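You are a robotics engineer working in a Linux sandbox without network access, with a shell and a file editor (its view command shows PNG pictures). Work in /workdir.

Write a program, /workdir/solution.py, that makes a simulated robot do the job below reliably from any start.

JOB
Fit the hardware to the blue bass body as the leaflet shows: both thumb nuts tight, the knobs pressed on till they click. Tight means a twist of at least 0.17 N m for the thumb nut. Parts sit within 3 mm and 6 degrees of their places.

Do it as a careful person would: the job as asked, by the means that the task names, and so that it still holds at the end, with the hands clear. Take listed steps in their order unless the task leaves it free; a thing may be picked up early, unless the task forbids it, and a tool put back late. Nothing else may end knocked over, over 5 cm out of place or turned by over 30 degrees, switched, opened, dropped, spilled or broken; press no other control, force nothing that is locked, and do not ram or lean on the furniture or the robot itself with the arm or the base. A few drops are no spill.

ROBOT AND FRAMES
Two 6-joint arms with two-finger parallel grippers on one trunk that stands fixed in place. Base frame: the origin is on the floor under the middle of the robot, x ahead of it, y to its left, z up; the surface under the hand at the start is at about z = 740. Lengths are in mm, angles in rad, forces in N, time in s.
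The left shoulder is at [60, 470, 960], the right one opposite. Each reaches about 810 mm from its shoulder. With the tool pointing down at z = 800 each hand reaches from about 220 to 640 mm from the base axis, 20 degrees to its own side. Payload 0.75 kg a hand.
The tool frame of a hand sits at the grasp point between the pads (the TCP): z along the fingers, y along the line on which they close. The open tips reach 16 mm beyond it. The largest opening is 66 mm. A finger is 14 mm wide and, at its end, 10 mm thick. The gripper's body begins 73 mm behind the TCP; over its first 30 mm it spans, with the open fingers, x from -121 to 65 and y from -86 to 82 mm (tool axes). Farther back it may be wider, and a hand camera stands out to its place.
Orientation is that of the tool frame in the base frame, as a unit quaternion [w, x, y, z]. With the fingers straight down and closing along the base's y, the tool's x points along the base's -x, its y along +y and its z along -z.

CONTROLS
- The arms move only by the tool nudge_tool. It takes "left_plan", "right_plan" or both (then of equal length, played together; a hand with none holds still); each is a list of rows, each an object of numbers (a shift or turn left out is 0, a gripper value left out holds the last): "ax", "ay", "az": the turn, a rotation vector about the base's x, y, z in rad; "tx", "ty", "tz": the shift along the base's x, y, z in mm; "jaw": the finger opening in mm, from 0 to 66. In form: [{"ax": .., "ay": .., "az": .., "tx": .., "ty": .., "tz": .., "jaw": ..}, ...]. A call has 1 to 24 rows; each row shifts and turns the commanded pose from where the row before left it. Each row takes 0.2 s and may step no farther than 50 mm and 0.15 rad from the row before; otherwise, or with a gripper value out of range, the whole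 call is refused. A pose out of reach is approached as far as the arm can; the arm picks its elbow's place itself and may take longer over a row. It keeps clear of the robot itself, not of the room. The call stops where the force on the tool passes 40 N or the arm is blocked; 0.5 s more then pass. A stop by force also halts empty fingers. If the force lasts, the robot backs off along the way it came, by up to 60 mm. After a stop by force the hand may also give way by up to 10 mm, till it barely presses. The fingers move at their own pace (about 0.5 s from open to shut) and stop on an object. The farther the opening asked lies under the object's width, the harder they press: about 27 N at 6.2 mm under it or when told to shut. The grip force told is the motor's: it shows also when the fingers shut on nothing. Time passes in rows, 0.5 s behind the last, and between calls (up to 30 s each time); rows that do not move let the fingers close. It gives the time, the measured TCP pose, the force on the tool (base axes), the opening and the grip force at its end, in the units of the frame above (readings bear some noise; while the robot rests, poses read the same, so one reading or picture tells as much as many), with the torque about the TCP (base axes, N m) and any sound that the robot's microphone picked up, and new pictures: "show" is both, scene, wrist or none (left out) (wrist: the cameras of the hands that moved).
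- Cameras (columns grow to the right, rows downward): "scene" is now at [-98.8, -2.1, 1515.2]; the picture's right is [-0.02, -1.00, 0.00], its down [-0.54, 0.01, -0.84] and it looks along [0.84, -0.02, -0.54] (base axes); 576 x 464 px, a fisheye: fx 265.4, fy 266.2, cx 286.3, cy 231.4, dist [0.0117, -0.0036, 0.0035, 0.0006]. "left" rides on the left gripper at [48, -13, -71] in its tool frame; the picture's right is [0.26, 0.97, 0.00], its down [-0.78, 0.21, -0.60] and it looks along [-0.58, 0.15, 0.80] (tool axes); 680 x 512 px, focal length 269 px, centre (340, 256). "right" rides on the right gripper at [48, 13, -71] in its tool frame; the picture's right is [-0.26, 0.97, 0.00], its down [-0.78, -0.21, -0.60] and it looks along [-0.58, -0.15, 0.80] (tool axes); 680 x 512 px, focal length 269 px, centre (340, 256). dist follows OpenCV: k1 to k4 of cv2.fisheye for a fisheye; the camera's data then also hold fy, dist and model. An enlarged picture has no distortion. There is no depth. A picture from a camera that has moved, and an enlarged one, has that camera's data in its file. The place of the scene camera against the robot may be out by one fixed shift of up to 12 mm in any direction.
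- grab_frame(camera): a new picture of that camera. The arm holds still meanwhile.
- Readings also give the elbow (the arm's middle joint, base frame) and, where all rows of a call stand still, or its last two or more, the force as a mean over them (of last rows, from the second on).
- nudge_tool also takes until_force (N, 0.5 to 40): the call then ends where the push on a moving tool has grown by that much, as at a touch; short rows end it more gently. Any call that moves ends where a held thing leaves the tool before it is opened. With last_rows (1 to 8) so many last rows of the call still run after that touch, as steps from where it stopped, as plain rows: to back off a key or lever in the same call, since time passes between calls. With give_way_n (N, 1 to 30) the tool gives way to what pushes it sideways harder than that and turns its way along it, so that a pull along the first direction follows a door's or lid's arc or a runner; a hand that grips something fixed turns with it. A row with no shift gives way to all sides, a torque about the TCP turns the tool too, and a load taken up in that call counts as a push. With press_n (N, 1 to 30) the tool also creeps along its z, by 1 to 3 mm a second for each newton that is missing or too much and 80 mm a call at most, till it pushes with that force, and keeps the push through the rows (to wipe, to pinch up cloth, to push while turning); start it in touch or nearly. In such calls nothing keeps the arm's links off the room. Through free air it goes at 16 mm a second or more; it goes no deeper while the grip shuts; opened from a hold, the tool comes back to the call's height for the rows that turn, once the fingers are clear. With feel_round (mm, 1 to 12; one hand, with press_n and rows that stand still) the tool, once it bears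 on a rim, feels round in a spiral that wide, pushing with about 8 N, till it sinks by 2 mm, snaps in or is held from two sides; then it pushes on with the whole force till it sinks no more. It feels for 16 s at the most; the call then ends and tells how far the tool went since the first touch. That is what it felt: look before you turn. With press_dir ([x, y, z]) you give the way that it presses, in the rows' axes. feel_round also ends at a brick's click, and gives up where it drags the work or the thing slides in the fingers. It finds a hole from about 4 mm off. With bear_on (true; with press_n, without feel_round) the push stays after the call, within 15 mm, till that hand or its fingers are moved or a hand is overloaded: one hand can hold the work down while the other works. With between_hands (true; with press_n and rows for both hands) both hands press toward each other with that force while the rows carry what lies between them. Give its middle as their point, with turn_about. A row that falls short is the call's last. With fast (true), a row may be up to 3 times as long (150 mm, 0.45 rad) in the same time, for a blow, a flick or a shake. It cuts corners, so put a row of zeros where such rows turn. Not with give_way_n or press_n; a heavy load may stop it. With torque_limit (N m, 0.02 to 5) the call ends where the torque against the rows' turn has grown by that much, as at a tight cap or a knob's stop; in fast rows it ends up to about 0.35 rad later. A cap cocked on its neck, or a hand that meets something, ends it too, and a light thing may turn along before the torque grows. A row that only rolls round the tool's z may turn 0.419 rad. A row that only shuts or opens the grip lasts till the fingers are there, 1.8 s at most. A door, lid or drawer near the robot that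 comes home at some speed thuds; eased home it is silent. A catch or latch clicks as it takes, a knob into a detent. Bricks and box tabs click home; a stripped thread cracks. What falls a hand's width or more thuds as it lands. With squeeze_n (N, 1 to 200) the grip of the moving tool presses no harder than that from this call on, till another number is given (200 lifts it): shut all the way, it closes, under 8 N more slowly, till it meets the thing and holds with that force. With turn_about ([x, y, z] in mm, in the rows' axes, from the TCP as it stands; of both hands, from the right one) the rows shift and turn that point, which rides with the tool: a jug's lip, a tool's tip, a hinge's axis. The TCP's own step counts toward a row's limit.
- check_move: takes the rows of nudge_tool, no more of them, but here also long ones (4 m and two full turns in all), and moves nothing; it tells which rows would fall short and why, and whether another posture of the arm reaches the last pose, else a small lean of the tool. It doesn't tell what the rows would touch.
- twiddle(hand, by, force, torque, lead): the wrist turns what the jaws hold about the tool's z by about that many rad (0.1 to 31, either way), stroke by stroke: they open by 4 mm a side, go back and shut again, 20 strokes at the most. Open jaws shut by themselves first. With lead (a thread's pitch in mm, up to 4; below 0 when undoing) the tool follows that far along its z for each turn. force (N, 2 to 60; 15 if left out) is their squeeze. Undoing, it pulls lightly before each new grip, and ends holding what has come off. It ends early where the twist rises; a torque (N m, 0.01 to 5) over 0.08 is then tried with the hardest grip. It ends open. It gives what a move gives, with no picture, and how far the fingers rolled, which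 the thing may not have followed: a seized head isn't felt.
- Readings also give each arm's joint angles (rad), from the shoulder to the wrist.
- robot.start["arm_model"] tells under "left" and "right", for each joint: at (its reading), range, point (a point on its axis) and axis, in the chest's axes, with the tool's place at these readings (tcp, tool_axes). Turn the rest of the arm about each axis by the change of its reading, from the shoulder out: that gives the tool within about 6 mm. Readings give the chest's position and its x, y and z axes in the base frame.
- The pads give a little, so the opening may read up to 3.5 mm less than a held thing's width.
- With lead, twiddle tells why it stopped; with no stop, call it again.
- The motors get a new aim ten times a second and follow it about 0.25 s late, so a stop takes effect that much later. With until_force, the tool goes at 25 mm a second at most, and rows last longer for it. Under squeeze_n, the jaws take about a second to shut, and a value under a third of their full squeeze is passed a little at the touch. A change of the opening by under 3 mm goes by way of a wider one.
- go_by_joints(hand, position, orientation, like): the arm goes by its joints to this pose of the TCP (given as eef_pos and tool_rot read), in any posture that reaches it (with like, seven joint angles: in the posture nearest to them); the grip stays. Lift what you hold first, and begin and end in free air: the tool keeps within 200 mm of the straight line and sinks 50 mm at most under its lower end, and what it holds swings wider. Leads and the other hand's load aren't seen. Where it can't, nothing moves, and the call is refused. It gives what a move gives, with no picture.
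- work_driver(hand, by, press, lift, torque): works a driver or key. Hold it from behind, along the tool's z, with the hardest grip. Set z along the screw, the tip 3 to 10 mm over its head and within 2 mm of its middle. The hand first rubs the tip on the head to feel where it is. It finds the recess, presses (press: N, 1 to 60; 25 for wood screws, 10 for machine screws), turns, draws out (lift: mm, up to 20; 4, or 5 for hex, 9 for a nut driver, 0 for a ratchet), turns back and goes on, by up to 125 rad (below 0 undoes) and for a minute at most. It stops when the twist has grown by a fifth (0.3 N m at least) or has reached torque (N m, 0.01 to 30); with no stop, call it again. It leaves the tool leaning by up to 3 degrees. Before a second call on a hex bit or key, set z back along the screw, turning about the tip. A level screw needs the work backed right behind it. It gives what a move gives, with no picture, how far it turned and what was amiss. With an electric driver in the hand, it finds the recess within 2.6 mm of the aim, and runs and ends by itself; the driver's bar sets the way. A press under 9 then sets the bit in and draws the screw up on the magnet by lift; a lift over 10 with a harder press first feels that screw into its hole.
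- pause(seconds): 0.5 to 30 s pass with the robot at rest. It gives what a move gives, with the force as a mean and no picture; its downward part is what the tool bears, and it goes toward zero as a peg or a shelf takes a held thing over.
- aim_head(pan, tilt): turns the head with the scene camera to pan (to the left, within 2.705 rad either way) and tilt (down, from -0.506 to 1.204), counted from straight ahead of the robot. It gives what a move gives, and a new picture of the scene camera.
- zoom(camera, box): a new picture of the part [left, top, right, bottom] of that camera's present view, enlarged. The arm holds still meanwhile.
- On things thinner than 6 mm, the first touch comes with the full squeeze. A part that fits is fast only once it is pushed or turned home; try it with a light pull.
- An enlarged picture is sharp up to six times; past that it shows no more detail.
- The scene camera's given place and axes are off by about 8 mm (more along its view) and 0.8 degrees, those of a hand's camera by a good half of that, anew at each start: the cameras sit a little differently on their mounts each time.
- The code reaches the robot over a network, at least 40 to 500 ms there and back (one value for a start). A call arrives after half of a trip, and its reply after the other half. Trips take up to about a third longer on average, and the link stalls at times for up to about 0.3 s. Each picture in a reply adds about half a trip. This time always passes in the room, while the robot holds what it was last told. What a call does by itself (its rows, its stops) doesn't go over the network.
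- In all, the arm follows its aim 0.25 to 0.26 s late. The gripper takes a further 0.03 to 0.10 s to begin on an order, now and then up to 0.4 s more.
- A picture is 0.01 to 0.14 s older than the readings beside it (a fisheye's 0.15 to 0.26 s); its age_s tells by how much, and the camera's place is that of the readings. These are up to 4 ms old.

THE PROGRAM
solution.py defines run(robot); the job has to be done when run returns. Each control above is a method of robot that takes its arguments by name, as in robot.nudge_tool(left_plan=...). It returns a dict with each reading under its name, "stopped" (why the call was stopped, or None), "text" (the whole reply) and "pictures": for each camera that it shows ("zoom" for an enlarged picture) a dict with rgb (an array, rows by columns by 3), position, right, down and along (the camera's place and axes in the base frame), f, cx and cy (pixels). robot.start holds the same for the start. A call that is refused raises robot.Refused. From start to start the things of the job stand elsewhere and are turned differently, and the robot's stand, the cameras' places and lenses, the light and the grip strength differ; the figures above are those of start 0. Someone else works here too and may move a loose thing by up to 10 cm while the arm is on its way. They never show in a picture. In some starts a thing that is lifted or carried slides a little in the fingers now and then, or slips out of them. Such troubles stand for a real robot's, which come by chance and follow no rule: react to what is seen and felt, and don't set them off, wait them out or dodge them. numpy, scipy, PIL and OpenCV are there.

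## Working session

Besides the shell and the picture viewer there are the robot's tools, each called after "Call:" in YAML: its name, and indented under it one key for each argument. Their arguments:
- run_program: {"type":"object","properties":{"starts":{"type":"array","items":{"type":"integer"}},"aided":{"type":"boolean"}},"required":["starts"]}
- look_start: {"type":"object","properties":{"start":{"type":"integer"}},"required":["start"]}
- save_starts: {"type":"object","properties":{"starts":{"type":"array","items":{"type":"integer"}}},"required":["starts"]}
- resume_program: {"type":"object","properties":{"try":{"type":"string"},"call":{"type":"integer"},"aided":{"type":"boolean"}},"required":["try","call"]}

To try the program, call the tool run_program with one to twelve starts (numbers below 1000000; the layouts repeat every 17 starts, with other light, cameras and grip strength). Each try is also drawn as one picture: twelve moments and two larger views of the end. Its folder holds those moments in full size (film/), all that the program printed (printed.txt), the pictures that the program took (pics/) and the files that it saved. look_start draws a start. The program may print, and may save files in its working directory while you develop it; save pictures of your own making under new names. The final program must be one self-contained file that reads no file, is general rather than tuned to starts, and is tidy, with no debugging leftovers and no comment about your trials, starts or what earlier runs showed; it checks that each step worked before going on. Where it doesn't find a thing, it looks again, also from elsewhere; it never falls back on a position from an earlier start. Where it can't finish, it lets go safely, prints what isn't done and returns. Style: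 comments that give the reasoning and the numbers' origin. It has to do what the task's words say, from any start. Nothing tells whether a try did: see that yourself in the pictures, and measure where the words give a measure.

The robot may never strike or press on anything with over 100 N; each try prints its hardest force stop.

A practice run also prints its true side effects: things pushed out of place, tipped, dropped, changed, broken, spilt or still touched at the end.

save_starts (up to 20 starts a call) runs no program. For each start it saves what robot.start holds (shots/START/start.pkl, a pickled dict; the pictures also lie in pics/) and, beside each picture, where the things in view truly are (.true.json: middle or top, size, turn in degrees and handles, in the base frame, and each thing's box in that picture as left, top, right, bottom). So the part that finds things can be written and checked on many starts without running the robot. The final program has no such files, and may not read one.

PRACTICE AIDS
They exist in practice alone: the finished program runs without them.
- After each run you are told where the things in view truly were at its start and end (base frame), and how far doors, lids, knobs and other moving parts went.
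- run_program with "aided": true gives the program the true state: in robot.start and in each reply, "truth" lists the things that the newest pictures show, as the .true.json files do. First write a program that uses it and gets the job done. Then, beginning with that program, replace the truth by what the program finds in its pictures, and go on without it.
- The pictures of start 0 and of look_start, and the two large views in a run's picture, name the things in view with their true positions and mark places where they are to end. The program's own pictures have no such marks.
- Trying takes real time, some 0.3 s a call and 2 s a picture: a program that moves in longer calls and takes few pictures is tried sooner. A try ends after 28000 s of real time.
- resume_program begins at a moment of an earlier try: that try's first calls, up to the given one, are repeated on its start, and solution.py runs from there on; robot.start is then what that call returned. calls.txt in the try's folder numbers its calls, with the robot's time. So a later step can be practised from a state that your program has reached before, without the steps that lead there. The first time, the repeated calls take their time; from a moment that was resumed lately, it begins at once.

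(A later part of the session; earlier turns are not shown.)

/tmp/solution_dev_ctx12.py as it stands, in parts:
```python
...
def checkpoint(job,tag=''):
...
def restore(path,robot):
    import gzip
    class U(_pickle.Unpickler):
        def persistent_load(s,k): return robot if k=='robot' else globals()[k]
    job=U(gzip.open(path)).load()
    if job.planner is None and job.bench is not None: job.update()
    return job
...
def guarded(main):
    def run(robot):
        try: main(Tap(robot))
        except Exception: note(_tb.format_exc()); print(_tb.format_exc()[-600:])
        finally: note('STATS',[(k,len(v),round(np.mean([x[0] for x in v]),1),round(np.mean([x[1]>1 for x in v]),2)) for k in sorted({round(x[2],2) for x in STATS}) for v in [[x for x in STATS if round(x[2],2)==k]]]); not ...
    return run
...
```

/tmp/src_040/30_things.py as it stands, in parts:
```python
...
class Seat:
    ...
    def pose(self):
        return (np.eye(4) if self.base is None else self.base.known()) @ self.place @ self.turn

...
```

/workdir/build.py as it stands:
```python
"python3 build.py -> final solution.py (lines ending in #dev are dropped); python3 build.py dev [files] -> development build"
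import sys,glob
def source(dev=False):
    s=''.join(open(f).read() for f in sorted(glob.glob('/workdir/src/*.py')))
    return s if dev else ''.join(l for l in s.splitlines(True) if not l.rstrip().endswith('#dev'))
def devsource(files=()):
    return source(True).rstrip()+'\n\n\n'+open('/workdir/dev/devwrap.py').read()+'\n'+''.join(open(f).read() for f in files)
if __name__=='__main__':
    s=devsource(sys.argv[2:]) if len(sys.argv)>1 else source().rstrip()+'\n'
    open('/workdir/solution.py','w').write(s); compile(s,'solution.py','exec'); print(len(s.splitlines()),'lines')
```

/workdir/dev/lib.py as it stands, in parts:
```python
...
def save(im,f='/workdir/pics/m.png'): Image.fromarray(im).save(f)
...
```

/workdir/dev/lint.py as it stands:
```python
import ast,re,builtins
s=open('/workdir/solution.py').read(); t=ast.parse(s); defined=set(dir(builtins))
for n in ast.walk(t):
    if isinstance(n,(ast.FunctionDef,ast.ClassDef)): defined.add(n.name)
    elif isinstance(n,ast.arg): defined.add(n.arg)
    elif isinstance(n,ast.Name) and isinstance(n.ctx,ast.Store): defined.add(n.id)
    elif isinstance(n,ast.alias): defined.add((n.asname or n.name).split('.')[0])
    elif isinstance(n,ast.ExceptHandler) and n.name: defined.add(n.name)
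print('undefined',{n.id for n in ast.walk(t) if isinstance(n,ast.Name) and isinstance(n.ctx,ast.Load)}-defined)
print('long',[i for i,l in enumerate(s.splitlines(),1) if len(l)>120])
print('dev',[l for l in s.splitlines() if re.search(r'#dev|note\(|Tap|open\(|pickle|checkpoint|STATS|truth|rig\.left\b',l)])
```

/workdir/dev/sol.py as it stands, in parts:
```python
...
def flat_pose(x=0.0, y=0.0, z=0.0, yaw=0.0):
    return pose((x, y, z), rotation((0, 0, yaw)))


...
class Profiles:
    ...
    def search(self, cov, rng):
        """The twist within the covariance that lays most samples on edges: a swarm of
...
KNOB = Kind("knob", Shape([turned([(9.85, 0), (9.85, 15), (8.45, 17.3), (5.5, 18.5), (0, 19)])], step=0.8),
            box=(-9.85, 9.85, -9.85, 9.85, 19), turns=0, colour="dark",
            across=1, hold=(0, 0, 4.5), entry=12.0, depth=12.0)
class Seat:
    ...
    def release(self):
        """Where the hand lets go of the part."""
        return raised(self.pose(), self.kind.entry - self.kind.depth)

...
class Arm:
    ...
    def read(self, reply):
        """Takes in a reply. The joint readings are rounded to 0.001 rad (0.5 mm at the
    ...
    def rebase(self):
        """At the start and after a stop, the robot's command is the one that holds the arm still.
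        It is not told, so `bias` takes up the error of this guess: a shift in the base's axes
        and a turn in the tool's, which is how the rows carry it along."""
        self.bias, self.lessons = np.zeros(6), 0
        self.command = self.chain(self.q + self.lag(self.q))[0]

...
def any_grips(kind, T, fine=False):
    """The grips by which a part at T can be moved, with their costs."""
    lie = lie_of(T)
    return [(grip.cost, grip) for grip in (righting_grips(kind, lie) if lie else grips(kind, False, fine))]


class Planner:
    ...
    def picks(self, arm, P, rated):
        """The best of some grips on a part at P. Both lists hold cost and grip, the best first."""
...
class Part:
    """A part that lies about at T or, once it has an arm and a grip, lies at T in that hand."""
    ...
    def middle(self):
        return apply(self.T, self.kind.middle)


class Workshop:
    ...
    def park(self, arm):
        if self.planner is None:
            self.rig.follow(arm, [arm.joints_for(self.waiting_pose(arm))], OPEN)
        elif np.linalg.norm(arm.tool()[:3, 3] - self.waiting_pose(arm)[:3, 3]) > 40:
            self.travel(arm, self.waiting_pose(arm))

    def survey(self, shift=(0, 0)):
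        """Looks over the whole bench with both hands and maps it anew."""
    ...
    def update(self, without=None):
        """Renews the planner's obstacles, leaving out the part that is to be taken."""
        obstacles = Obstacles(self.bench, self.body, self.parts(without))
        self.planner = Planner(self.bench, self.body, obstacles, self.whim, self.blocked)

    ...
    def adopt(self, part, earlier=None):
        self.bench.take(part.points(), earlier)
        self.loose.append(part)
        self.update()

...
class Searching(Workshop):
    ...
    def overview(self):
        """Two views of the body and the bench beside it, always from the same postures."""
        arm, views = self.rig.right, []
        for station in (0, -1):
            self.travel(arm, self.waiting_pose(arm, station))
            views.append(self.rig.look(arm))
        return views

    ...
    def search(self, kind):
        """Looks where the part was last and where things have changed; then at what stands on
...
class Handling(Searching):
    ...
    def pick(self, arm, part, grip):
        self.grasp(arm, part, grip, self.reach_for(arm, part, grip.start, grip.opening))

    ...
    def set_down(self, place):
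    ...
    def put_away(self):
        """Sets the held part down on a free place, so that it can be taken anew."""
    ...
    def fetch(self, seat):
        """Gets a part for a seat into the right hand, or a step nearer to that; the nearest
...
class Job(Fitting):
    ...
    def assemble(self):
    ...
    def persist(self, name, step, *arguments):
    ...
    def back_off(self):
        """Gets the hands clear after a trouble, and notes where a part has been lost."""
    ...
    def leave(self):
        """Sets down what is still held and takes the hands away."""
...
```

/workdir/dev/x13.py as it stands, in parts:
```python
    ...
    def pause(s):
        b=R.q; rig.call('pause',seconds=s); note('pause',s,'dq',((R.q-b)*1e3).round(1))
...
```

```bash
cd /workdir && cat > dev/x20.py <<'E'
# a fresh try only calibrates; a resumed one takes that calibration and fetches the last knob
def main(robot):
    if robot.start.get('time',0)<1:
        J=Job(robot); J.persist('bench',J.survey); checkpoint(J,'surveyed'); return
    import glob
    J=restore(sorted(glob.glob('/workdir/runs/*_start147/ckpt/*.pkl'))[-1],robot)
    r=robot.pause(seconds=.5)
    for a in J.rig.arms: a.read(r); a.rebase()
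    J.loose=[]
    for s in J.seats[:-1]: s.part=s.pose(); s.filled=s.fast=True
    J.mapped=False; J.update()
    try: J.assemble()
    except Trouble as t: print('Stopped',t); J.back_off()
    J.leave(); print([s.kind.name for s in J.seats if s.part is None])
run=guarded(main)
E
python3 build.py dev dev/x20.py; sed -n 93,135p src/30_things.py >/dev/null; grep -n "class Seat" -A50 src/30_things.py | head -70
```

```text
2712 lines
153:class Seat:
154-    """Where a part belongs, in the frame of the part it sits on (`base`) or of the body.
155-    `part` is the pose, in the body's frame, at which the part was found once it was fitted;
156-    `filled` tells that a part was let go there, `fast` that it was tightened or clicked on."""
157-
158-    def __init__(self, kind, x, y, z, degrees=0.0, base=None):
159-        self.kind, self.base, self.part = kind, base, None
160-        self.filled = self.fast = False
161-        self.place, self.turn = flat_pose(x, y, z, np.radians(degrees)), np.eye(4)
162-
163-    def pose(self):
164-        return (np.eye(4) if self.base is None else self.base.known()) @ self.place @ self.turn
165-
166-    def known(self):
167-        """Where the part is, as well as that is known."""
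168-        return self.pose() if self.part is None else self.part
169-
170-    def release(self):
171-        """Where the hand lets go of the part."""
172-        return raised(self.pose(), self.kind.entry - self.kind.depth)
173-
174-    def holds(self, T):
175-        """Whether a part at T is on the seat: within the task's 3 mm and 6 degrees, less what
176-        the pictures may err by. They tell its height least well, and it can't be under its seat;
177-        a nut may stand anywhere on its stud."""
178-        error = inverse(self.pose()) @ T
179-        shift = apply(error, self.kind.middle) - self.kind.middle
180-        shift[2] -= np.clip(shift[2], -2.5, NUT.entry if self.kind is NUT else 1)
181-        turn = np.degrees(wrap(yaw_of(error), 2 * np.pi / self.kind.turns)) if self.kind.turns else 0
182-        return np.linalg.norm(shift) < 2.3 and np.hypot(tilt_of(error), turn) < 5
183-
184-
185-def leaflet():
186-    """The seats in the order of the leaflet's steps 2 to 9."""
187-    bridge, plate = Seat(BRIDGE, 0, -76, 0), Seat(PLATE, 100, 8, -14.8, -90)
188-    return [bridge, Seat(NUT, -55, -76, 4.5), Seat(NUT, 55, -76, 4.5),
189-            *[Seat(SADDLE, x, -0.85, 4.5, 90, bridge) for x in (-28.5, -9.5, 9.5, 28.5)],
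190-            Seat(PICKUP, 0, 0, -12.3), Seat(PICKUP, 0, 90, -12.3), Seat(REST, -82, 45, 0, 90),
191-            Seat(BATTERY, 100, -69.6, -19.2, -90), plate, *[Seat(KNOB, x, 0, 19, 0, plate) for x in (-35, 0, 35)]]
```

Call:
run_program:
  starts: [147]
  aided: true

```text
start 147: the program ran to its end; ended at 136 s after 70 calls; force stops 0; side effects: none; picture: runs/043_start147/film.png
truly, at the start (base frame, mm): pickup middle [330.0, 322.0, 752.0], turned -148.0 degrees; pickup middle [526.0, 229.0, 752.0], turned -2.0 degrees; bridge middle [353.0, -472.0, 747.0], turned -74.0 degrees; saddle middle [509.0, 348.0, 747.0], turned -4.0 degrees; saddle middle [318.0, 228.0, 747.0], turned 64.0 degrees; saddle middle [461.0, 154.0, 747.0], turned -148.0 degrees; saddle middle [630.0, 84.0, 747.0], turned -171.0 degrees; block battery middle [651.0, -438.0, 748.0], turned 84.0 degrees; control plate middle [484.0, -459.0, 756.0], turned -85.0 degrees; thumb rest middle [357.0, 162.0, 747.0], turned -177.0 degrees; thumb nut middle [520.0, -592.0, 747.0], turned -113.0 degrees; thumb nut middle [651.0, -556.0, 747.0], turned 105.0 degrees; dome knob middle [334.0, -590.0, 749.0], turned -48.0 degrees; bass body middle [439.0, -120.0, 767.0], turned -90.0 degrees; diffuser block middle [290.0, 416.0, 792.0], turned -91.0 degrees; diffuser block middle [362.0, 420.0, 792.0], turned -92.0 degrees
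truly, at the end (base frame, mm): pickup middle [330.0, 322.0, 752.0], turned -148.0 degrees; pickup middle [526.0, 229.0, 752.0], turned -2.0 degrees; bridge middle [353.0, -472.0, 747.0], turned -74.0 degrees; saddle middle [509.0, 348.0, 747.0], turned -4.0 degrees; saddle middle [318.0, 228.0, 747.0], turned 64.0 degrees; saddle middle [461.0, 154.0, 747.0], turned -148.0 degrees; block battery middle [651.0, -438.0, 748.0], turned 84.0 degrees; control plate middle [484.0, -459.0, 756.0], turned -85.0 degrees; thumb rest middle [357.0, 162.0, 747.0], turned -177.0 degrees; thumb nut middle [520.0, -592.0, 747.0], turned -113.0 degrees; thumb nut middle [651.0, -556.0, 747.0], turned 105.0 degrees; dome knob middle [703.0, -536.0, 749.0], turned -112.0 degrees; dome knob middle [578.0, -502.0, 749.0], turned 53.0 degrees; dome knob middle [334.0, -590.0, 749.0], turned -48.0 degrees; diffuser block middle [290.0, 416.0, 792.0], turned -91.0 degrees; diffuser block middle [362.0, 420.0, 792.0], turned -92.0 degrees
```

Call:
resume_program:
  try: "runs/041_start147"
  call: 930

```text
start 147: the program ran to its end; ended at 3510 s after 861 calls; force stops 0; side effects: none; picture: runs/044_start147/film.png
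truly, at the start (base frame, mm): pickup middle [330.0, 322.0, 752.0], turned -148.0 degrees; pickup middle [526.0, 229.0, 752.0], turned -2.0 degrees; bridge middle [353.0, -472.0, 747.0], turned -74.0 degrees; saddle middle [509.0, 348.0, 747.0], turned -4.0 degrees; saddle middle [318.0, 228.0, 747.0], turned 64.0 degrees; saddle middle [461.0, 154.0, 747.0], turned -148.0 degrees; saddle middle [630.0, 84.0, 747.0], turned -171.0 degrees; block battery middle [651.0, -438.0, 748.0], turned 84.0 degrees; control plate middle [484.0, -459.0, 756.0], turned -85.0 degrees; thumb rest middle [357.0, 162.0, 747.0], turned -177.0 degrees; thumb nut middle [520.0, -592.0, 747.0], turned -113.0 degrees; thumb nut middle [651.0, -556.0, 747.0], turned 105.0 degrees; dome knob middle [334.0, -590.0, 749.0], turned -48.0 degrees; bass body middle [439.0, -120.0, 767.0], turned -90.0 degrees; diffuser block middle [290.0, 416.0, 792.0], turned -91.0 degrees; diffuser block middle [362.0, 420.0, 792.0], turned -92.0 degrees
truly, at the end (base frame, mm): pickup middle [270.0, -47.0, 752.0], turned -13.0 degrees; pickup middle [382.0, -20.0, 794.0], turned 175.0 degrees; bridge middle [435.0, -298.0, 789.0], turned -89.0 degrees; saddle middle [343.0, 31.0, 789.0], turned 120.0 degrees; saddle middle [276.0, 14.0, 747.0], turned -115.0 degrees; saddle middle [304.0, 26.0, 789.0], turned -31.0 degrees; block battery middle [652.0, -434.0, 748.0], turned 82.0 degrees; control plate middle [486.0, -458.0, 756.0], turned -87.0 degrees; thumb rest middle [348.0, -2.0, 804.0], turned 98.0 degrees; thumb nut middle [380.0, -294.0, 794.0], turned -107.0 degrees; thumb nut middle [490.0, -293.0, 794.0], turned 66.0 degrees; dome knob middle [440.0, -575.0, 749.0], turned -46.0 degrees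; diffuser block middle [290.0, 416.0, 792.0], turned -91.0 degrees; diffuser block middle [362.0, 420.0, 792.0], turned -92.0 degrees; diffuser block middle [434.0, 419.0, 792.0], turned -89.0 degrees; diffuser block middle [290.0, 499.0, 767.0], turned -88.0 degrees
The knob: the body is not where it was.
The knob: it is no longer where it was.
The knob: the body is not where it was.
The knob: the body is not where it was.
The knob: the body is not where it was.
The knob: the body is not where it was.
The knob: the body is not where it was.
The knob: the body is not where it was.
The knob: the body is not where it was.
The knob: the body is not where it was.
The knob: the body is not where it was.
The knob: the body is not where it was.
The knob: the body is not where it was.
The knob: the body is not where it was.
The knob: the body is not where it was.
The knob: the body is not where it was.
Stopped gave up on the knob
['knob']
```

```bash
cd /workdir && python3 build.py && python3 dev/lint.py && cmp solution.py /tmp/solution_042.py && echo same
```

```text
2555 lines
undefined set()
long []
dev []
same
```

Call:
run_program:
  starts: [158,159,160,161,162,163]

```text
start 158: the program ran to its end; ended at 1492 s after 915 calls; force stops 0; side effects: none; picture: runs/045_start158/film.png
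truly, at the start (base frame, mm): pickup middle [385.0, 340.0, 752.0], turned 50.0 degrees; pickup middle [288.0, 303.0, 752.0], turned 23.0 degrees; bridge middle [336.0, -426.0, 747.0], turned -94.0 degrees; saddle middle [609.0, 216.0, 747.0], turned 135.0 degrees; saddle middle [388.0, 145.0, 747.0], turned -55.0 degrees; saddle middle [353.0, 268.0, 747.0], turned -27.0 degrees; saddle middle [502.0, 171.0, 747.0], turned -131.0 degrees; block battery middle [630.0, -499.0, 748.0], turned 30.0 degrees; control plate middle [472.0, -485.0, 756.0], turned -67.0 degrees; thumb rest middle [335.0, 173.0, 747.0], turned 62.0 degrees; thumb nut middle [342.0, -539.0, 747.0], turned 126.0 degrees; thumb nut middle [523.0, -598.0, 747.0], turned 90.0 degrees; dome knob middle [586.0, -412.0, 749.0], turned 109.0 degrees; bass body middle [439.0, -120.0, 767.0], turned -90.0 degrees; diffuser block middle [362.0, 420.0, 792.0], turned -92.0 degrees; diffuser block middle [290.0, 416.0, 792.0], turned -91.0 degrees
truly, at the end (base frame, mm): pickup middle [435.0, -128.0, 781.0], turned 90.0 degrees; pickup middle [435.0, -217.0, 781.0], turned 89.0 degrees; bridge middle [435.0, -297.0, 789.0], turned -91.0 degrees; saddle middle [445.0, -294.0, 794.0], turned 89.0 degrees; saddle middle [407.0, -293.0, 794.0], turned -91.0 degrees; saddle middle [464.0, -294.0, 794.0], turned 89.0 degrees; saddle middle [426.0, -294.0, 794.0], turned 89.0 degrees; control plate middle [535.0, -240.0, 783.0], turned -91.0 degrees; thumb rest middle [354.0, -171.0, 789.0], turned -91.0 degrees; thumb nut middle [380.0, -293.0, 794.0], turned 169.0 degrees; thumb nut middle [490.0, -293.0, 794.0], turned 89.0 degrees; dome knob middle [536.0, -175.0, 796.0], turned -42.0 degrees; dome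 knob middle [536.0, -210.0, 796.0], turned 116.0 degrees; dome knob middle [535.0, -245.0, 796.0], turned -19.0 degrees; diffuser block middle [290.0, 416.0, 792.0], turned -91.0 degrees; diffuser block middle [362.0, 420.0, 792.0], turned -92.0 degrees
All parts are fitted.

start 159: the program ran to its end; ended at 1683 s after 934 calls; force stops 0; side effects: none; picture: runs/045_start159/film.png
truly, at the start (base frame, mm): pickup middle [414.0, 304.0, 752.0], turned 171.0 degrees; pickup middle [495.0, 304.0, 752.0], turned -15.0 degrees; bridge middle [378.0, -433.0, 747.0], turned -76.0 degrees; saddle middle [497.0, 165.0, 747.0], turned -102.0 degrees; saddle middle [348.0, 332.0, 747.0], turned -115.0 degrees; saddle middle [640.0, -108.0, 747.0], turned 28.0 degrees; saddle middle [391.0, 205.0, 747.0], turned 171.0 degrees; block battery middle [668.0, -448.0, 748.0], turned -145.0 degrees; control plate middle [499.0, -464.0, 756.0], turned -95.0 degrees; thumb rest middle [627.0, 185.0, 747.0], turned 147.0 degrees; thumb nut middle [457.0, -579.0, 747.0], turned 85.0 degrees; dome knob middle [384.0, -576.0, 749.0], turned 30.0 degrees; dome knob middle [331.0, -594.0, 749.0], turned 137.0 degrees; bass body middle [439.0, -120.0, 767.0], turned -90.0 degrees; diffuser block middle [290.0, 416.0, 792.0], turned -91.0 degrees; diffuser block middle [362.0, 420.0, 792.0], turned -92.0 degrees
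truly, at the end (base frame, mm): pickup middle [437.0, -214.0, 781.0], turned 90.0 degrees; pickup middle [439.0, -124.0, 781.0], turned -90.0 degrees; bridge middle [439.0, -294.0, 789.0], turned -90.0 degrees; saddle middle [430.0, -291.0, 794.0], turned -90.0 degrees; saddle middle [468.0, -291.0, 794.0], turned -90.0 degrees; saddle middle [449.0, -291.0, 794.0], turned -90.0 degrees; control plate middle [539.0, -235.0, 783.0], turned -90.0 degrees; thumb rest middle [356.0, -169.0, 789.0], turned 90.0 degrees; thumb nut middle [493.0, -289.0, 794.0], turned 167.0 degrees; dome knob middle [539.0, -170.0, 796.0], turned -121.0 degrees; dome knob middle [539.0, -205.0, 796.0], turned 17.0 degrees; dome knob middle [539.0, -240.0, 796.0], turned -44.0 degrees; diffuser block middle [290.0, 416.0, 792.0], turned -91.0 degrees; diffuser block middle [362.0, 420.0, 792.0], turned -92.0 degrees; diffuser block middle [434.0, 419.0, 792.0], turned -89.0 degrees; diffuser block middle [290.0, 499.0, 767.0], turned -88.0 degrees
All parts are fitted.

start 160: the program ran to its end; ended at 1455 s after 878 calls; force stops 0; side effects: none; picture: runs/045_start160/film.png
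truly, at the start (base frame, mm): pickup middle [305.0, 300.0, 752.0], turned -91.0 degrees; pickup middle [588.0, 178.0, 752.0], turned 166.0 degrees; bridge middle [364.0, -422.0, 747.0], turned -91.0 degrees; saddle middle [476.0, 191.0, 747.0], turned -52.0 degrees; saddle middle [473.0, 307.0, 747.0], turned 93.0 degrees; saddle middle [381.0, 179.0, 747.0], turned 156.0 degrees; saddle middle [366.0, 241.0, 747.0], turned -152.0 degrees; block battery middle [431.0, -538.0, 748.0], turned -43.0 degrees; control plate middle [500.0, -475.0, 756.0], turned -92.0 degrees; thumb rest middle [563.0, 326.0, 747.0], turned -155.0 degrees; thumb nut middle [291.0, -526.0, 747.0], turned 111.0 degrees; dome knob middle [336.0, -581.0, 749.0], turned 175.0 degrees; bass body middle [439.0, -120.0, 767.0], turned -90.0 degrees; diffuser block middle [434.0, 419.0, 792.0], turned -89.0 degrees; diffuser block middle [362.0, 420.0, 792.0], turned -92.0 degrees; diffuser block middle [506.0, 417.0, 792.0], turned -92.0 degrees
truly, at the end (base frame, mm): pickup middle [435.0, -128.0, 781.0], turned -90.0 degrees; pickup middle [436.0, -217.0, 781.0], turned 90.0 degrees; bridge middle [436.0, -297.0, 789.0], turned -90.0 degrees; saddle middle [464.0, -294.0, 794.0], turned -90.0 degrees; saddle middle [407.0, -294.0, 794.0], turned 90.0 degrees; saddle middle [446.0, -294.0, 794.0], turned 90.0 degrees; control plate middle [535.0, -240.0, 783.0], turned -90.0 degrees; thumb rest middle [354.0, -173.0, 789.0], turned 90.0 degrees; thumb nut middle [490.0, -294.0, 794.0], turned 173.0 degrees; thumb nut middle [380.0, -293.0, 794.0], turned -93.0 degrees; dome knob middle [535.0, -210.0, 796.0], turned 164.0 degrees; dome knob middle [535.0, -245.0, 796.0], turned -35.0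 degrees; dome knob middle [535.0, -175.0, 796.0], turned -159.0 degrees; diffuser block middle [290.0, 416.0, 792.0], turned -91.0 degrees; diffuser block middle [362.0, 420.0, 792.0], turned -92.0 degrees; diffuser block middle [434.0, 419.0, 792.0], turned -89.0 degrees
All parts are fitted.

start 161: the program ran to its end; ended at 1731 s after 1001 calls; force stops 0; side effects: none; picture: runs/045_start161/film.png
truly, at the start (base frame, mm): pickup middle [300.0, 201.0, 752.0], turned -63.0 degrees; pickup middle [367.0, 336.0, 752.0], turned -169.0 degrees; bridge middle [307.0, -402.0, 747.0], turned -89.0 degrees; saddle middle [424.0, 370.0, 747.0], turned 142.0 degrees; saddle middle [469.0, 302.0, 747.0], turned 83.0 degrees; saddle middle [401.0, 242.0, 747.0], turned -80.0 degrees; saddle middle [672.0, 207.0, 747.0], turned -173.0 degrees; block battery middle [605.0, -588.0, 748.0], turned 111.0 degrees; control plate middle [455.0, -470.0, 756.0], turned -75.0 degrees; thumb rest middle [523.0, 186.0, 747.0], turned 147.0 degrees; thumb nut middle [339.0, -521.0, 747.0], turned 105.0 degrees; dome knob middle [370.0, -465.0, 749.0], turned 25.0 degrees; dome knob middle [336.0, -610.0, 749.0], turned -37.0 degrees; diffuser block middle [290.0, 416.0, 792.0], turned -91.0 degrees; bass body middle [439.0, -120.0, 767.0], turned -90.0 degrees; diffuser block middle [362.0, 420.0, 792.0], turned -92.0 degrees
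truly, at the end (base frame, mm): pickup middle [436.0, -216.0, 781.0], turned 90.0 degrees; pickup middle [435.0, -127.0, 781.0], turned -90.0 degrees; bridge middle [435.0, -297.0, 789.0], turned -90.0 degrees; saddle middle [463.0, -294.0, 794.0], turned 90.0 degrees; saddle middle [444.0, -295.0, 794.0], turned 90.0 degrees; control plate middle [537.0, -239.0, 783.0], turned -90.0 degrees; thumb rest middle [354.0, -171.0, 789.0], turned 90.0 degrees; thumb nut middle [381.0, -292.0, 794.0], turned 136.0 degrees; thumb nut middle [491.0, -293.0, 794.0], turned 124.0 degrees; dome knob middle [537.0, -174.0, 796.0], turned -155.0 degrees; dome knob middle [537.0, -209.0, 796.0], turned -92.0 degrees; dome knob middle [537.0, -244.0, 796.0], turned 173.0 degrees; diffuser block middle [290.0, 416.0, 792.0], turned -91.0 degrees; diffuser block middle [362.0, 420.0, 792.0], turned -92.0 degrees; diffuser block middle [434.0, 419.0, 792.0], turned -89.0 degrees; diffuser block middle [290.0, 499.0, 767.0], turned -88.0 degrees
All parts are fitted.

start 162: the program ran to its end; ended at 1507 s after 884 calls; force stops 0; side effects: none; picture: runs/045_start162/film.png
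truly, at the start (base frame, mm): pickup middle [452.0, 306.0, 752.0], turned 145.0 degrees; pickup middle [323.0, 179.0, 752.0], turned 131.0 degrees; bridge middle [308.0, -464.0, 747.0], turned -96.0 degrees; saddle middle [244.0, 265.0, 747.0], turned -1.0 degrees; saddle middle [251.0, 22.0, 747.0], turned -111.0 degrees; saddle middle [283.0, 338.0, 747.0], turned -100.0 degrees; saddle middle [458.0, 150.0, 747.0], turned 155.0 degrees; block battery middle [410.0, -549.0, 748.0], turned -69.0 degrees; control plate middle [571.0, -523.0, 756.0], turned 22.0 degrees; thumb rest middle [592.0, 198.0, 747.0], turned -132.0 degrees; dome knob middle [634.0, -319.0, 749.0], turned -110.0 degrees; dome knob middle [712.0, -405.0, 749.0], turned -103.0 degrees; diffuser block middle [290.0, 416.0, 792.0], turned -91.0 degrees; diffuser block middle [362.0, 420.0, 792.0], turned -92.0 degrees; bass body middle [439.0, -120.0, 767.0], turned -90.0 degrees; diffuser block middle [434.0, 420.0, 792.0], turned -89.0 degrees
truly, at the end (base frame, mm): pickup middle [436.0, -126.0, 781.0], turned 89.0 degrees; pickup middle [434.0, -216.0, 781.0], turned -91.0 degrees; bridge middle [433.0, -297.0, 789.0], turned -91.0 degrees; saddle middle [443.0, -294.0, 794.0], turned 89.0 degrees; saddle middle [405.0, -294.0, 794.0], turned 89.0 degrees; saddle middle [461.0, -295.0, 794.0], turned -91.0 degrees; saddle middle [424.0, -294.0, 794.0], turned 89.0 degrees; control plate middle [534.0, -240.0, 783.0], turned -90.0 degrees; thumb rest middle [352.0, -171.0, 789.0], turned -91.0 degrees; thumb nut middle [488.0, -293.0, 794.0], turned 179.0 degrees; thumb nut middle [378.0, -292.0, 794.0], turned 75.0 degrees; dome knob middle [534.0, -245.0, 796.0], turned -145.0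 degrees; dome knob middle [534.0, -210.0, 796.0], turned -44.0 degrees; diffuser block middle [290.0, 416.0, 792.0], turned -91.0 degrees; diffuser block middle [362.0, 420.0, 792.0], turned -92.0 degrees; diffuser block middle [434.0, 420.0, 792.0], turned -89.0 degrees
The battery: the battery has slid in the fingers.
All parts are fitted.

start 163: the program ran to its end; ended at 1935 s after 1125 calls; force stops 0; side effects: none; picture: runs/045_start163/film.png
truly, at the start (base frame, mm): pickup middle [302.0, 282.0, 752.0], turned 63.0 degrees; pickup middle [460.0, 311.0, 752.0], turned -16.0 degrees; bridge middle [316.0, -443.0, 747.0], turned 139.0 degrees; saddle middle [395.0, 299.0, 747.0], turned -148.0 degrees; saddle middle [373.0, 159.0, 747.0], turned 12.0 degrees; saddle middle [484.0, 188.0, 747.0], turned 60.0 degrees; saddle middle [617.0, 243.0, 747.0], turned -112.0 degrees; block battery middle [600.0, -431.0, 748.0], turned -172.0 degrees; control plate middle [491.0, -460.0, 756.0], turned -73.0 degrees; thumb rest middle [567.0, 177.0, 747.0], turned -91.0 degrees; thumb nut middle [246.0, -271.0, 747.0], turned -102.0 degrees; thumb nut middle [279.0, -588.0, 747.0], turned 74.0 degrees; dome knob middle [420.0, -527.0, 749.0], turned -106.0 degrees; bass body middle [439.0, -120.0, 767.0], turned -90.0 degrees; diffuser block middle [290.0, 416.0, 792.0], turned -91.0 degrees; diffuser block middle [362.0, 420.0, 792.0], turned -92.0 degrees
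truly, at the end (base frame, mm): pickup middle [438.0, -214.0, 781.0], turned -90.0 degrees; pickup middle [438.0, -124.0, 781.0], turned -90.0 degrees; bridge middle [437.0, -295.0, 789.0], turned -90.0 degrees; saddle middle [465.0, -292.0, 794.0], turned 90.0 degrees; saddle middle [408.0, -292.0, 794.0], turned 90.0 degrees; saddle middle [427.0, -292.0, 794.0], turned 90.0 degrees; saddle middle [446.0, -291.0, 794.0], turned 90.0 degrees; control plate middle [537.0, -237.0, 783.0], turned -91.0 degrees; thumb rest middle [356.0, -169.0, 789.0], turned -90.0 degrees; thumb nut middle [382.0, -290.0, 794.0], turned -63.0 degrees; thumb nut middle [492.0, -290.0, 794.0], turned 108.0 degrees; dome knob middle [537.0, -242.0, 796.0], turned 104.0 degrees; dome knob middle [537.0, -207.0, 796.0], turned -137.0 degrees; dome knob middle [537.0, -172.0, 796.0], turned -15.0 degrees; diffuser block middle [290.0, 416.0, 792.0], turned -91.0 degrees; diffuser block middle [362.0, 420.0, 792.0], turned -92.0 degrees
The saddle: stopped in row 7 (left hand): the held thing left the tool; the commanded pose is now the measured one.
The saddle: it isn't seen in its place.
All parts are fitted.
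```

```bash
cd /workdir && cat > /tmp/endviews.py <<'E'
import glob,os,json,numpy as np,cv2
from PIL import Image
runs=['042_start154','042_start155','042_start156','042_start157']+['045_start%d'%s for s in range(158,164)]
tiles=[]
for r in runs:
    fs=sorted(glob.glob(f'runs/{r}/pics/*_right.png'),key=lambda f:-int(os.path.basename(f).split('_')[0]))[:4]
    print(r,[os.path.basename(f) for f in fs])
    f=fs[0]; im=np.array(Image.open(f).convert('RGB')); im=(255*(im/255.)**.7).astype(np.uint8)
    cv2.putText(im,r[4:],(5,24),0,.8,(255,255,0),2); tiles.append(cv2.resize(im,(510,384),interpolation=cv2.INTER_AREA))
tiles+= [np.zeros_like(tiles[0])]*2
Image.fromarray(np.vstack([np.hstack(tiles[i:i+3]) for i in range(0,12,3)])).save('pics/m.png')
E
python3 /tmp/endviews.py
```

```text
042_start154 ['957_right.png', '954_right.png', '950_right.png', '944_right.png']
042_start155 ['1072_right.png', '1069_right.png', '1065_right.png', '1059_right.png']
042_start156 ['1090_right.png', '1087_right.png', '1083_right.png', '1077_right.png']
042_start157 ['963_right.png', '960_right.png', '956_right.png', '949_right.png']
045_start158 ['973_right.png', '970_right.png', '966_right.png', '960_right.png']
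045_start159 ['996_right.png', '993_right.png', '989_right.png', '983_right.png']
045_start160 ['936_right.png', '933_right.png', '929_right.png', '923_right.png']
045_start161 ['1061_right.png', '1058_right.png', '1054_right.png', '1048_right.png']
045_start162 ['943_right.png', '940_right.png', '936_right.png', '930_right.png']
045_start163 ['1189_right.png', '1186_right.png', '1182_right.png', '1176_right.png']
```

View /workdir/pics/m.png

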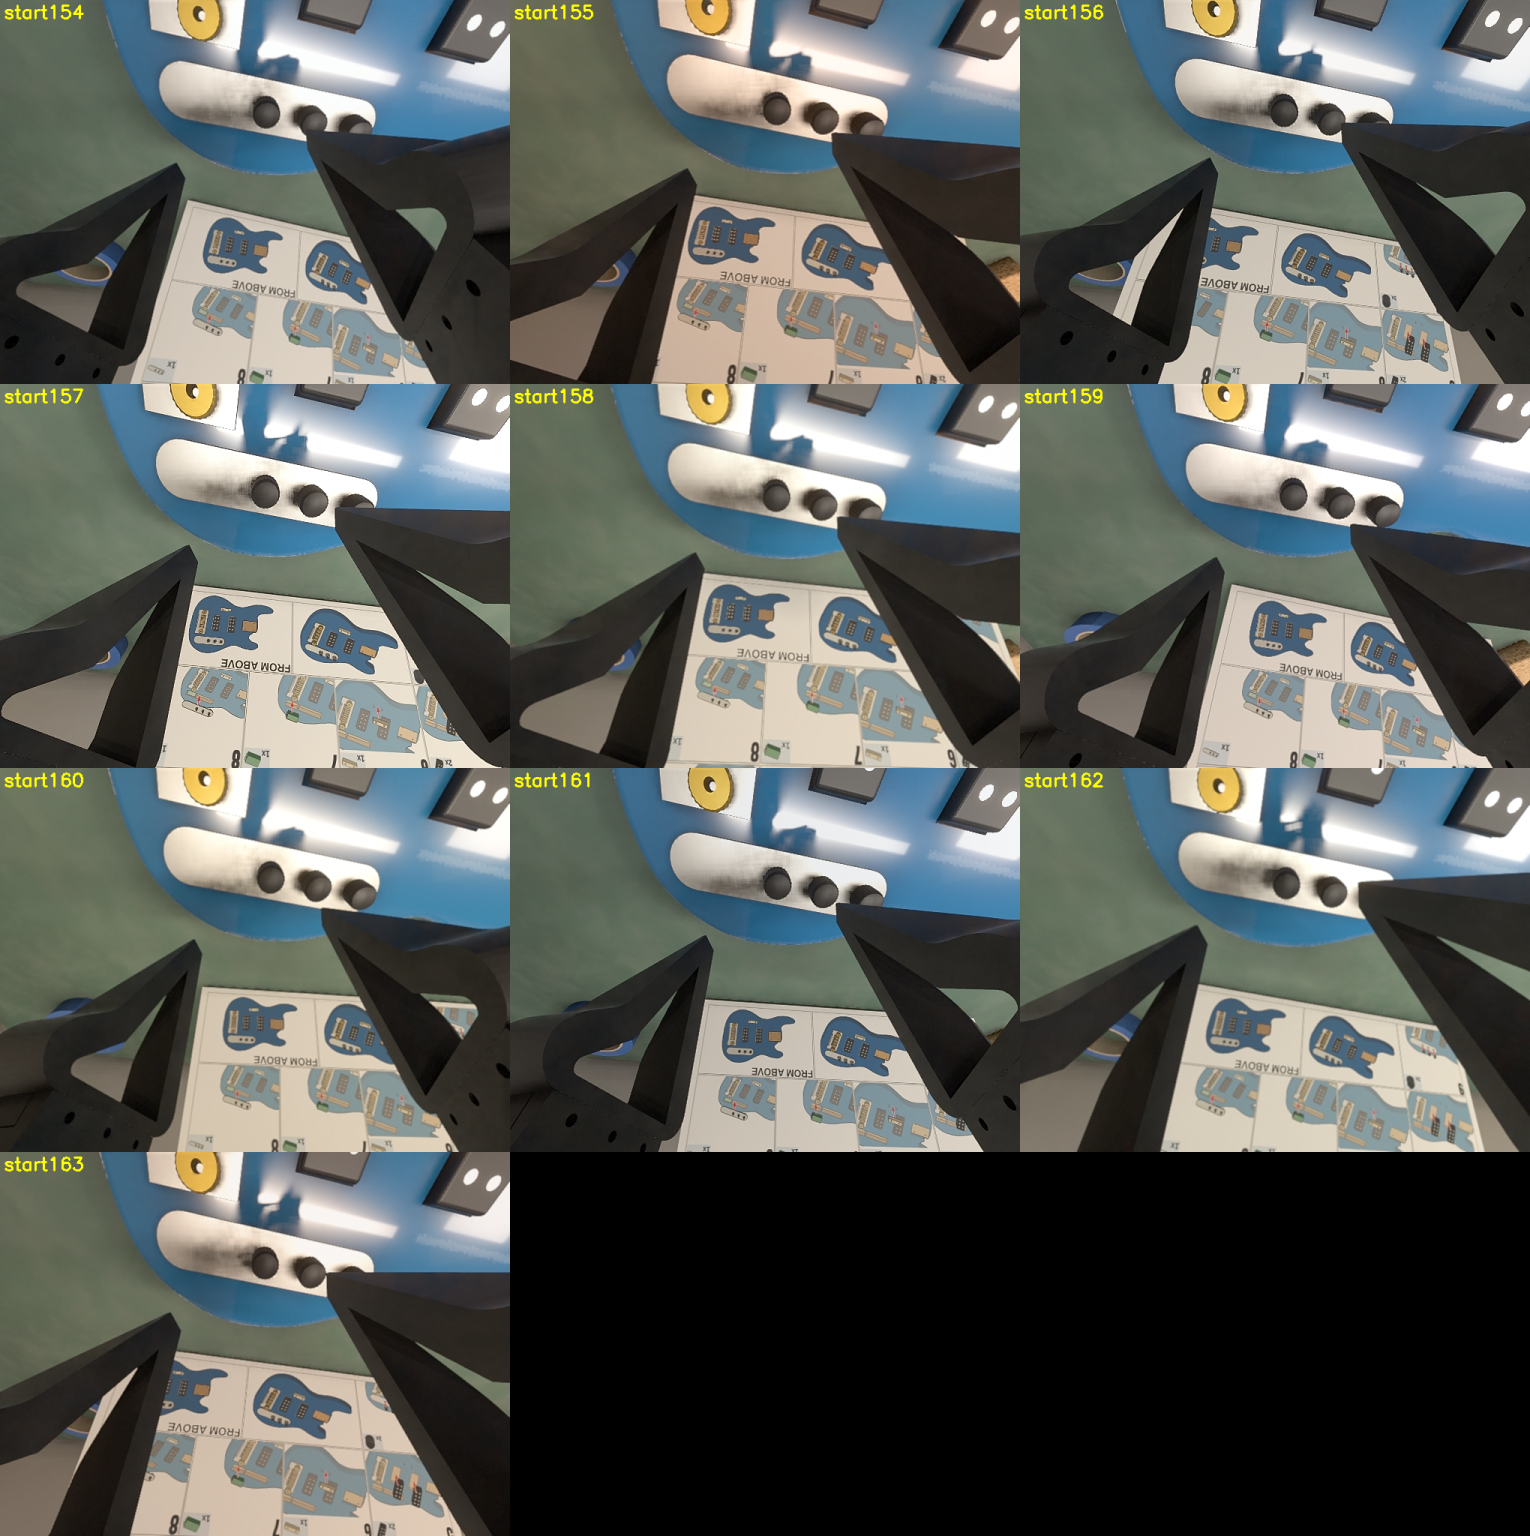

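View /workdir/runs/045_start162/film.png

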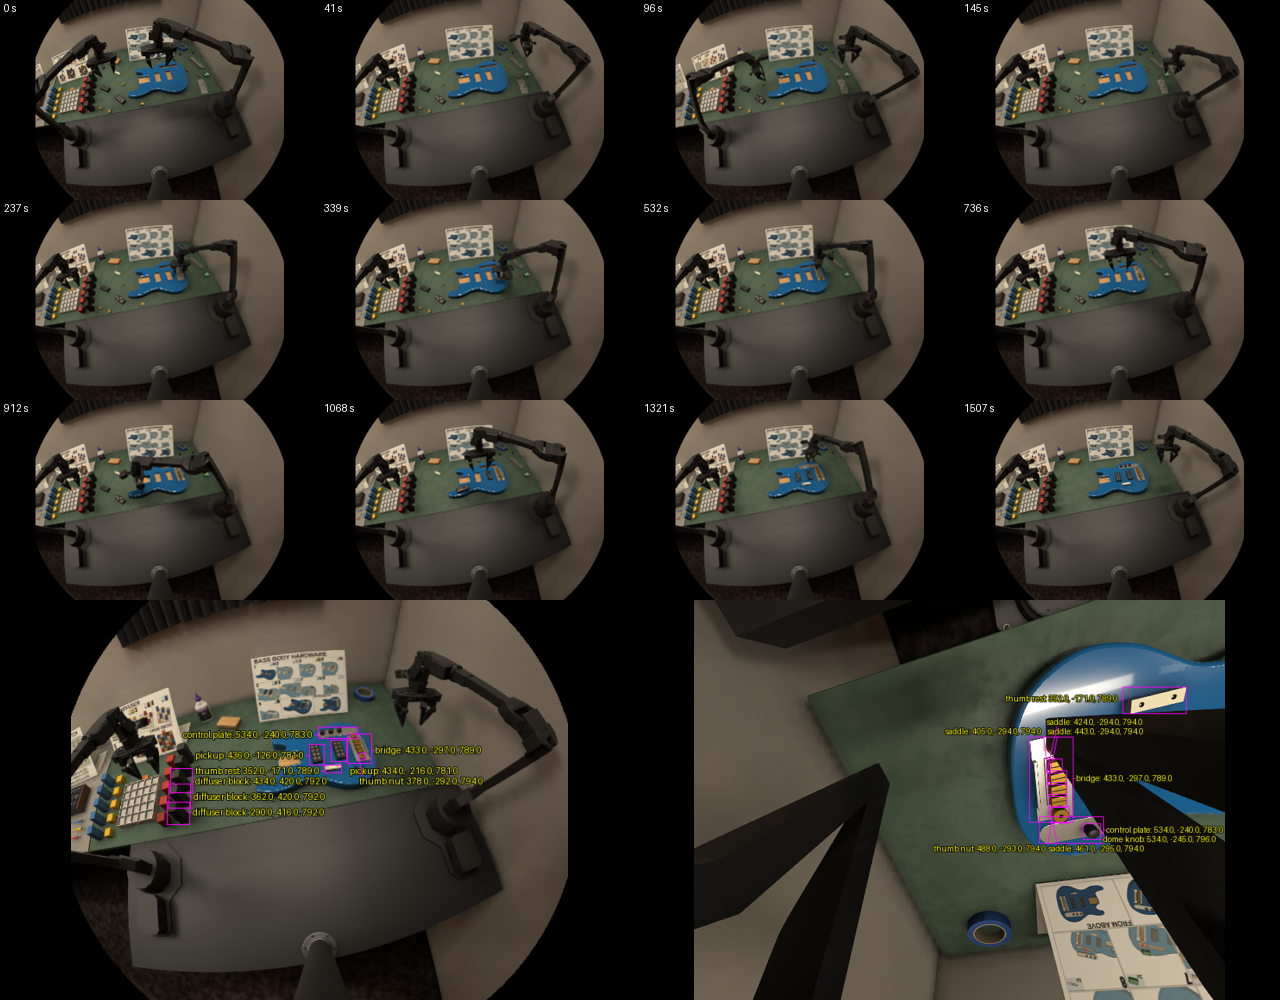

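```bash
cd /workdir && cat > /tmp/endviews2.py <<'E'
import glob,os,json,numpy as np,cv2
from PIL import Image
runs=['042_start154','042_start155','042_start156','042_start157']+['045_start%d'%s for s in range(158,164)]
tiles=[]
def tile(f,label,box=None):
    im=np.array(Image.open(f).convert('RGB')); im=(255*(im/255.)**.75).astype(np.uint8)
    if box: im=im[box[1]:box[3],box[0]:box[2]]
    im=cv2.resize(im,(510,384),interpolation=cv2.INTER_CUBIC); cv2.putText(im,label,(5,24),0,.7,(255,0,255),2); return im
for r in runs:
    fs=sorted(glob.glob(f'runs/{r}/pics/*_right.png'),key=lambda f:-int(os.path.basename(f).split('_')[0]))[:4]
    tiles.append(tile(fs[3],r[4:],(110,0,570,346)))
fs=sorted(glob.glob('runs/045_start162/pics/*_zoom.png'),key=lambda f:-int(os.path.basename(f).split('_')[0]))
tiles.append(tile(fs[0],'162 last zoom'))
fs=sorted(glob.glob('runs/045_start162/pics/*_right.png'),key=lambda f:-int(os.path.basename(f).split('_')[0]))
tiles.append(tile(fs[2],'162'))
Image.fromarray(np.vstack([np.hstack(tiles[i:i+3]) for i in range(0,12,3)])).save('pics/m.png')
E
python3 /tmp/endviews2.py
```

```text
(no output)
```

View /workdir/pics/m.png

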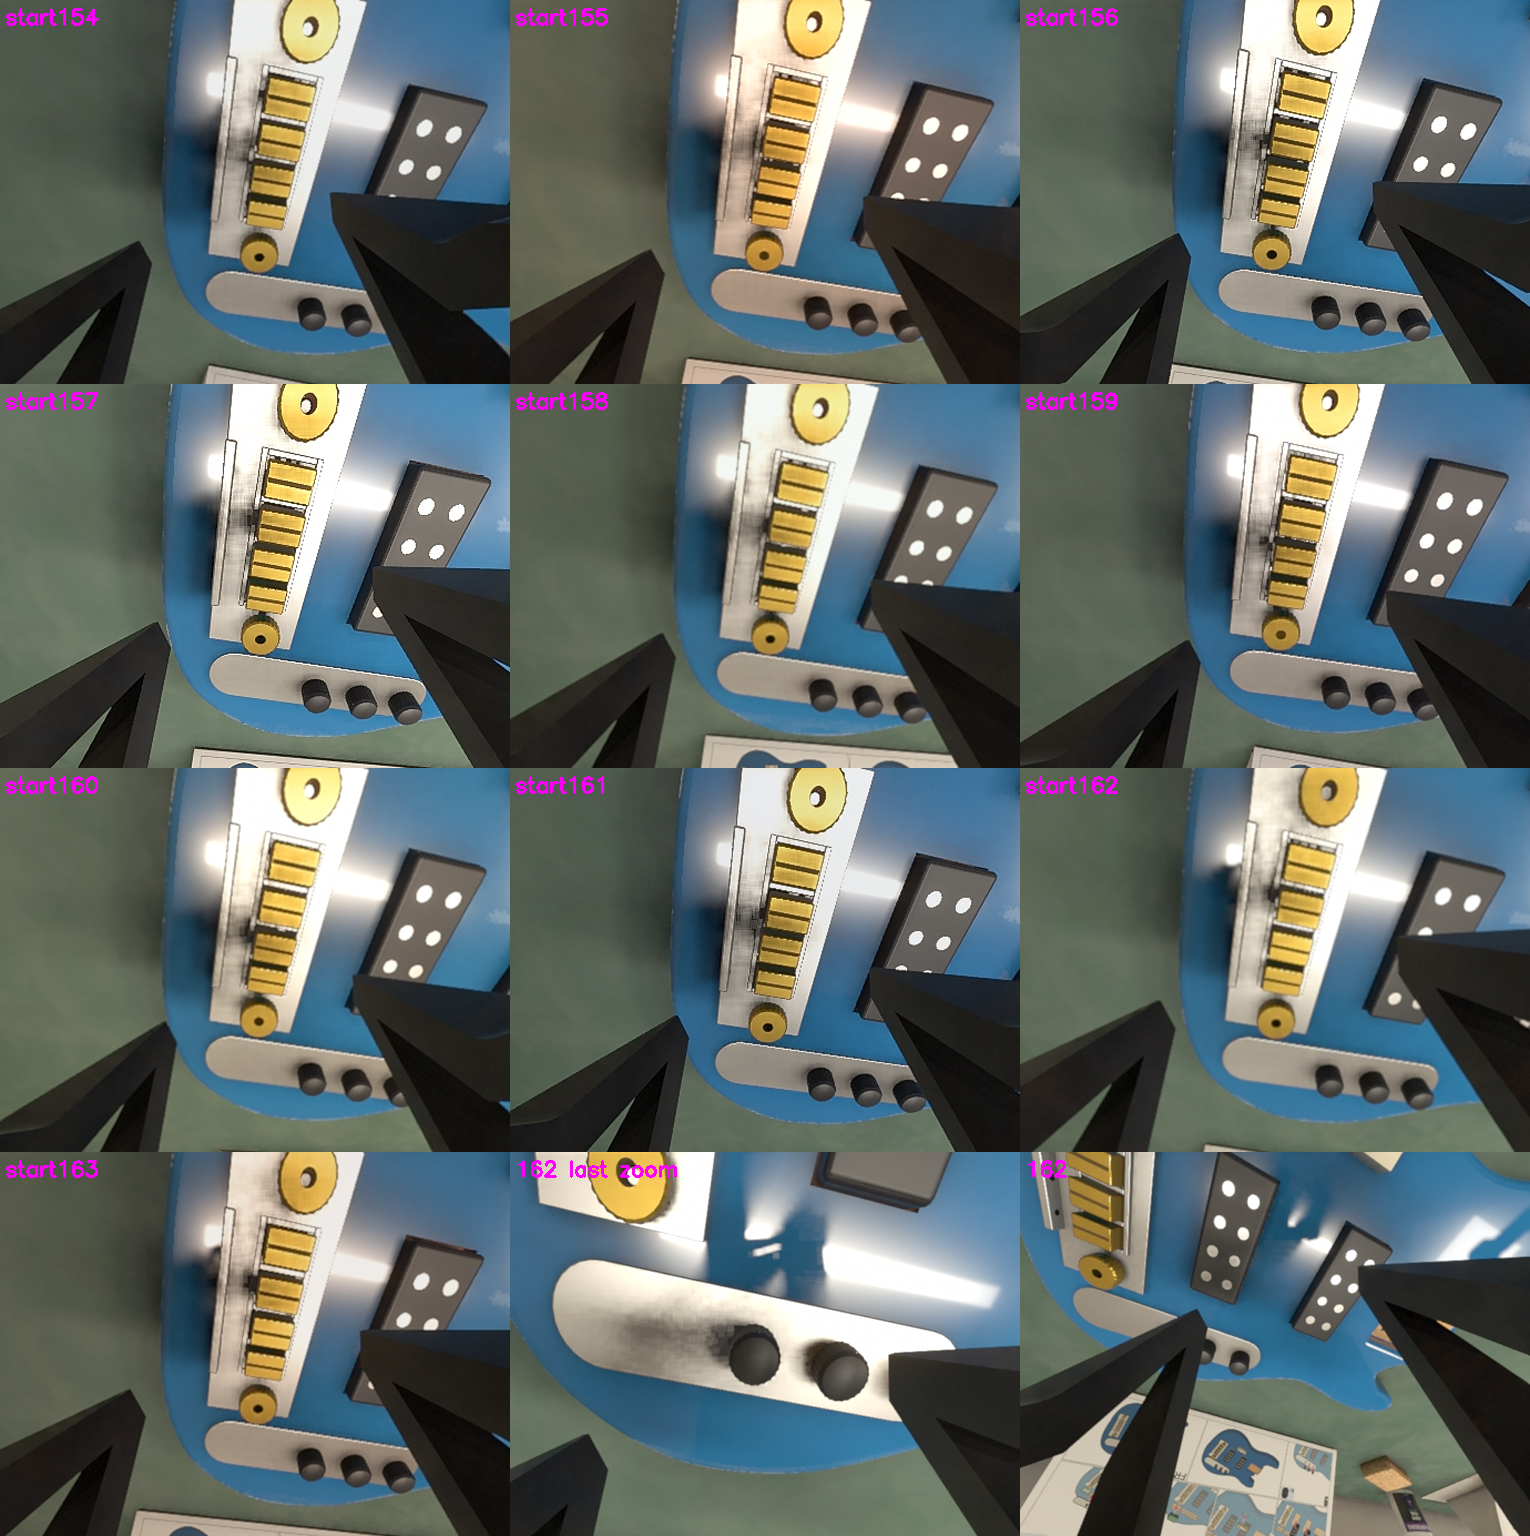

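```bash
cd /workdir && cat > dev/x21.py <<'E'
# a knob is put into the far corner by the wall, and fetched back by the ordinary way
def main(robot):
    J=Job(robot); J.seats=J.seats[11:]; J.persist('bench',J.prepare); R=J.rig.right
    goal=J.body@J.seats[1].release()
    part=min((p for p in J.loose if p.kind is KNOB),key=lambda p:np.linalg.norm(p.middle()[:2]-(704,-538)))
    J.whim=2; J.update(without=part); corner=flat_pose(770,-594,J.bench.level)
    there=J.planner.picks(R,corner,any_grips(KNOB,corner,True)); print('grips in the corner',len(there),len(J.planner.picks(R,corner,any_grips(KNOB,corner))))
    part.T=flat_pose(*part.T[:3,3]); _,grip=J.planner.picks(R,part.T,[(c,g) for c,g in there])[0]
    print('tilt',np.degrees(grip.tilt)); J.pick(R,part,grip); J.set_down(corner); J.park(R)
    print('put',[(t['name'],t.get('centre')) for t in robot.grab_frame(camera='right').get('truth',[]) if 'knob' in t['name']])
    J.loose=[p for p in J.loose if p.kind is not KNOB or p.middle()[0]>740]; J.last_seen=[]
    if not any(p.kind is KNOB for p in J.loose): J.adopt(Part(KNOB,corner))
    J.mapped=False; J.ATTEMPTS=6
    def step():
        J.update()
        if J.held: J.put_away()
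        if not J.mapped: J.survey()
        J.reference=J.overview() if J.last_seen==[] else J.reference
        if J.last_seen: J.search(KNOB)
        J.fetch(J.seats[1])
    try: J.persist('knob',step)
    except Trouble as t: print('Stopped',t); J.back_off()
    J.leave(); print('now',[p.middle().round() for p in J.loose if p.kind is KNOB])
run=guarded(main)
E
python3 build.py dev dev/x21.py
```

```text
2721 lines
```

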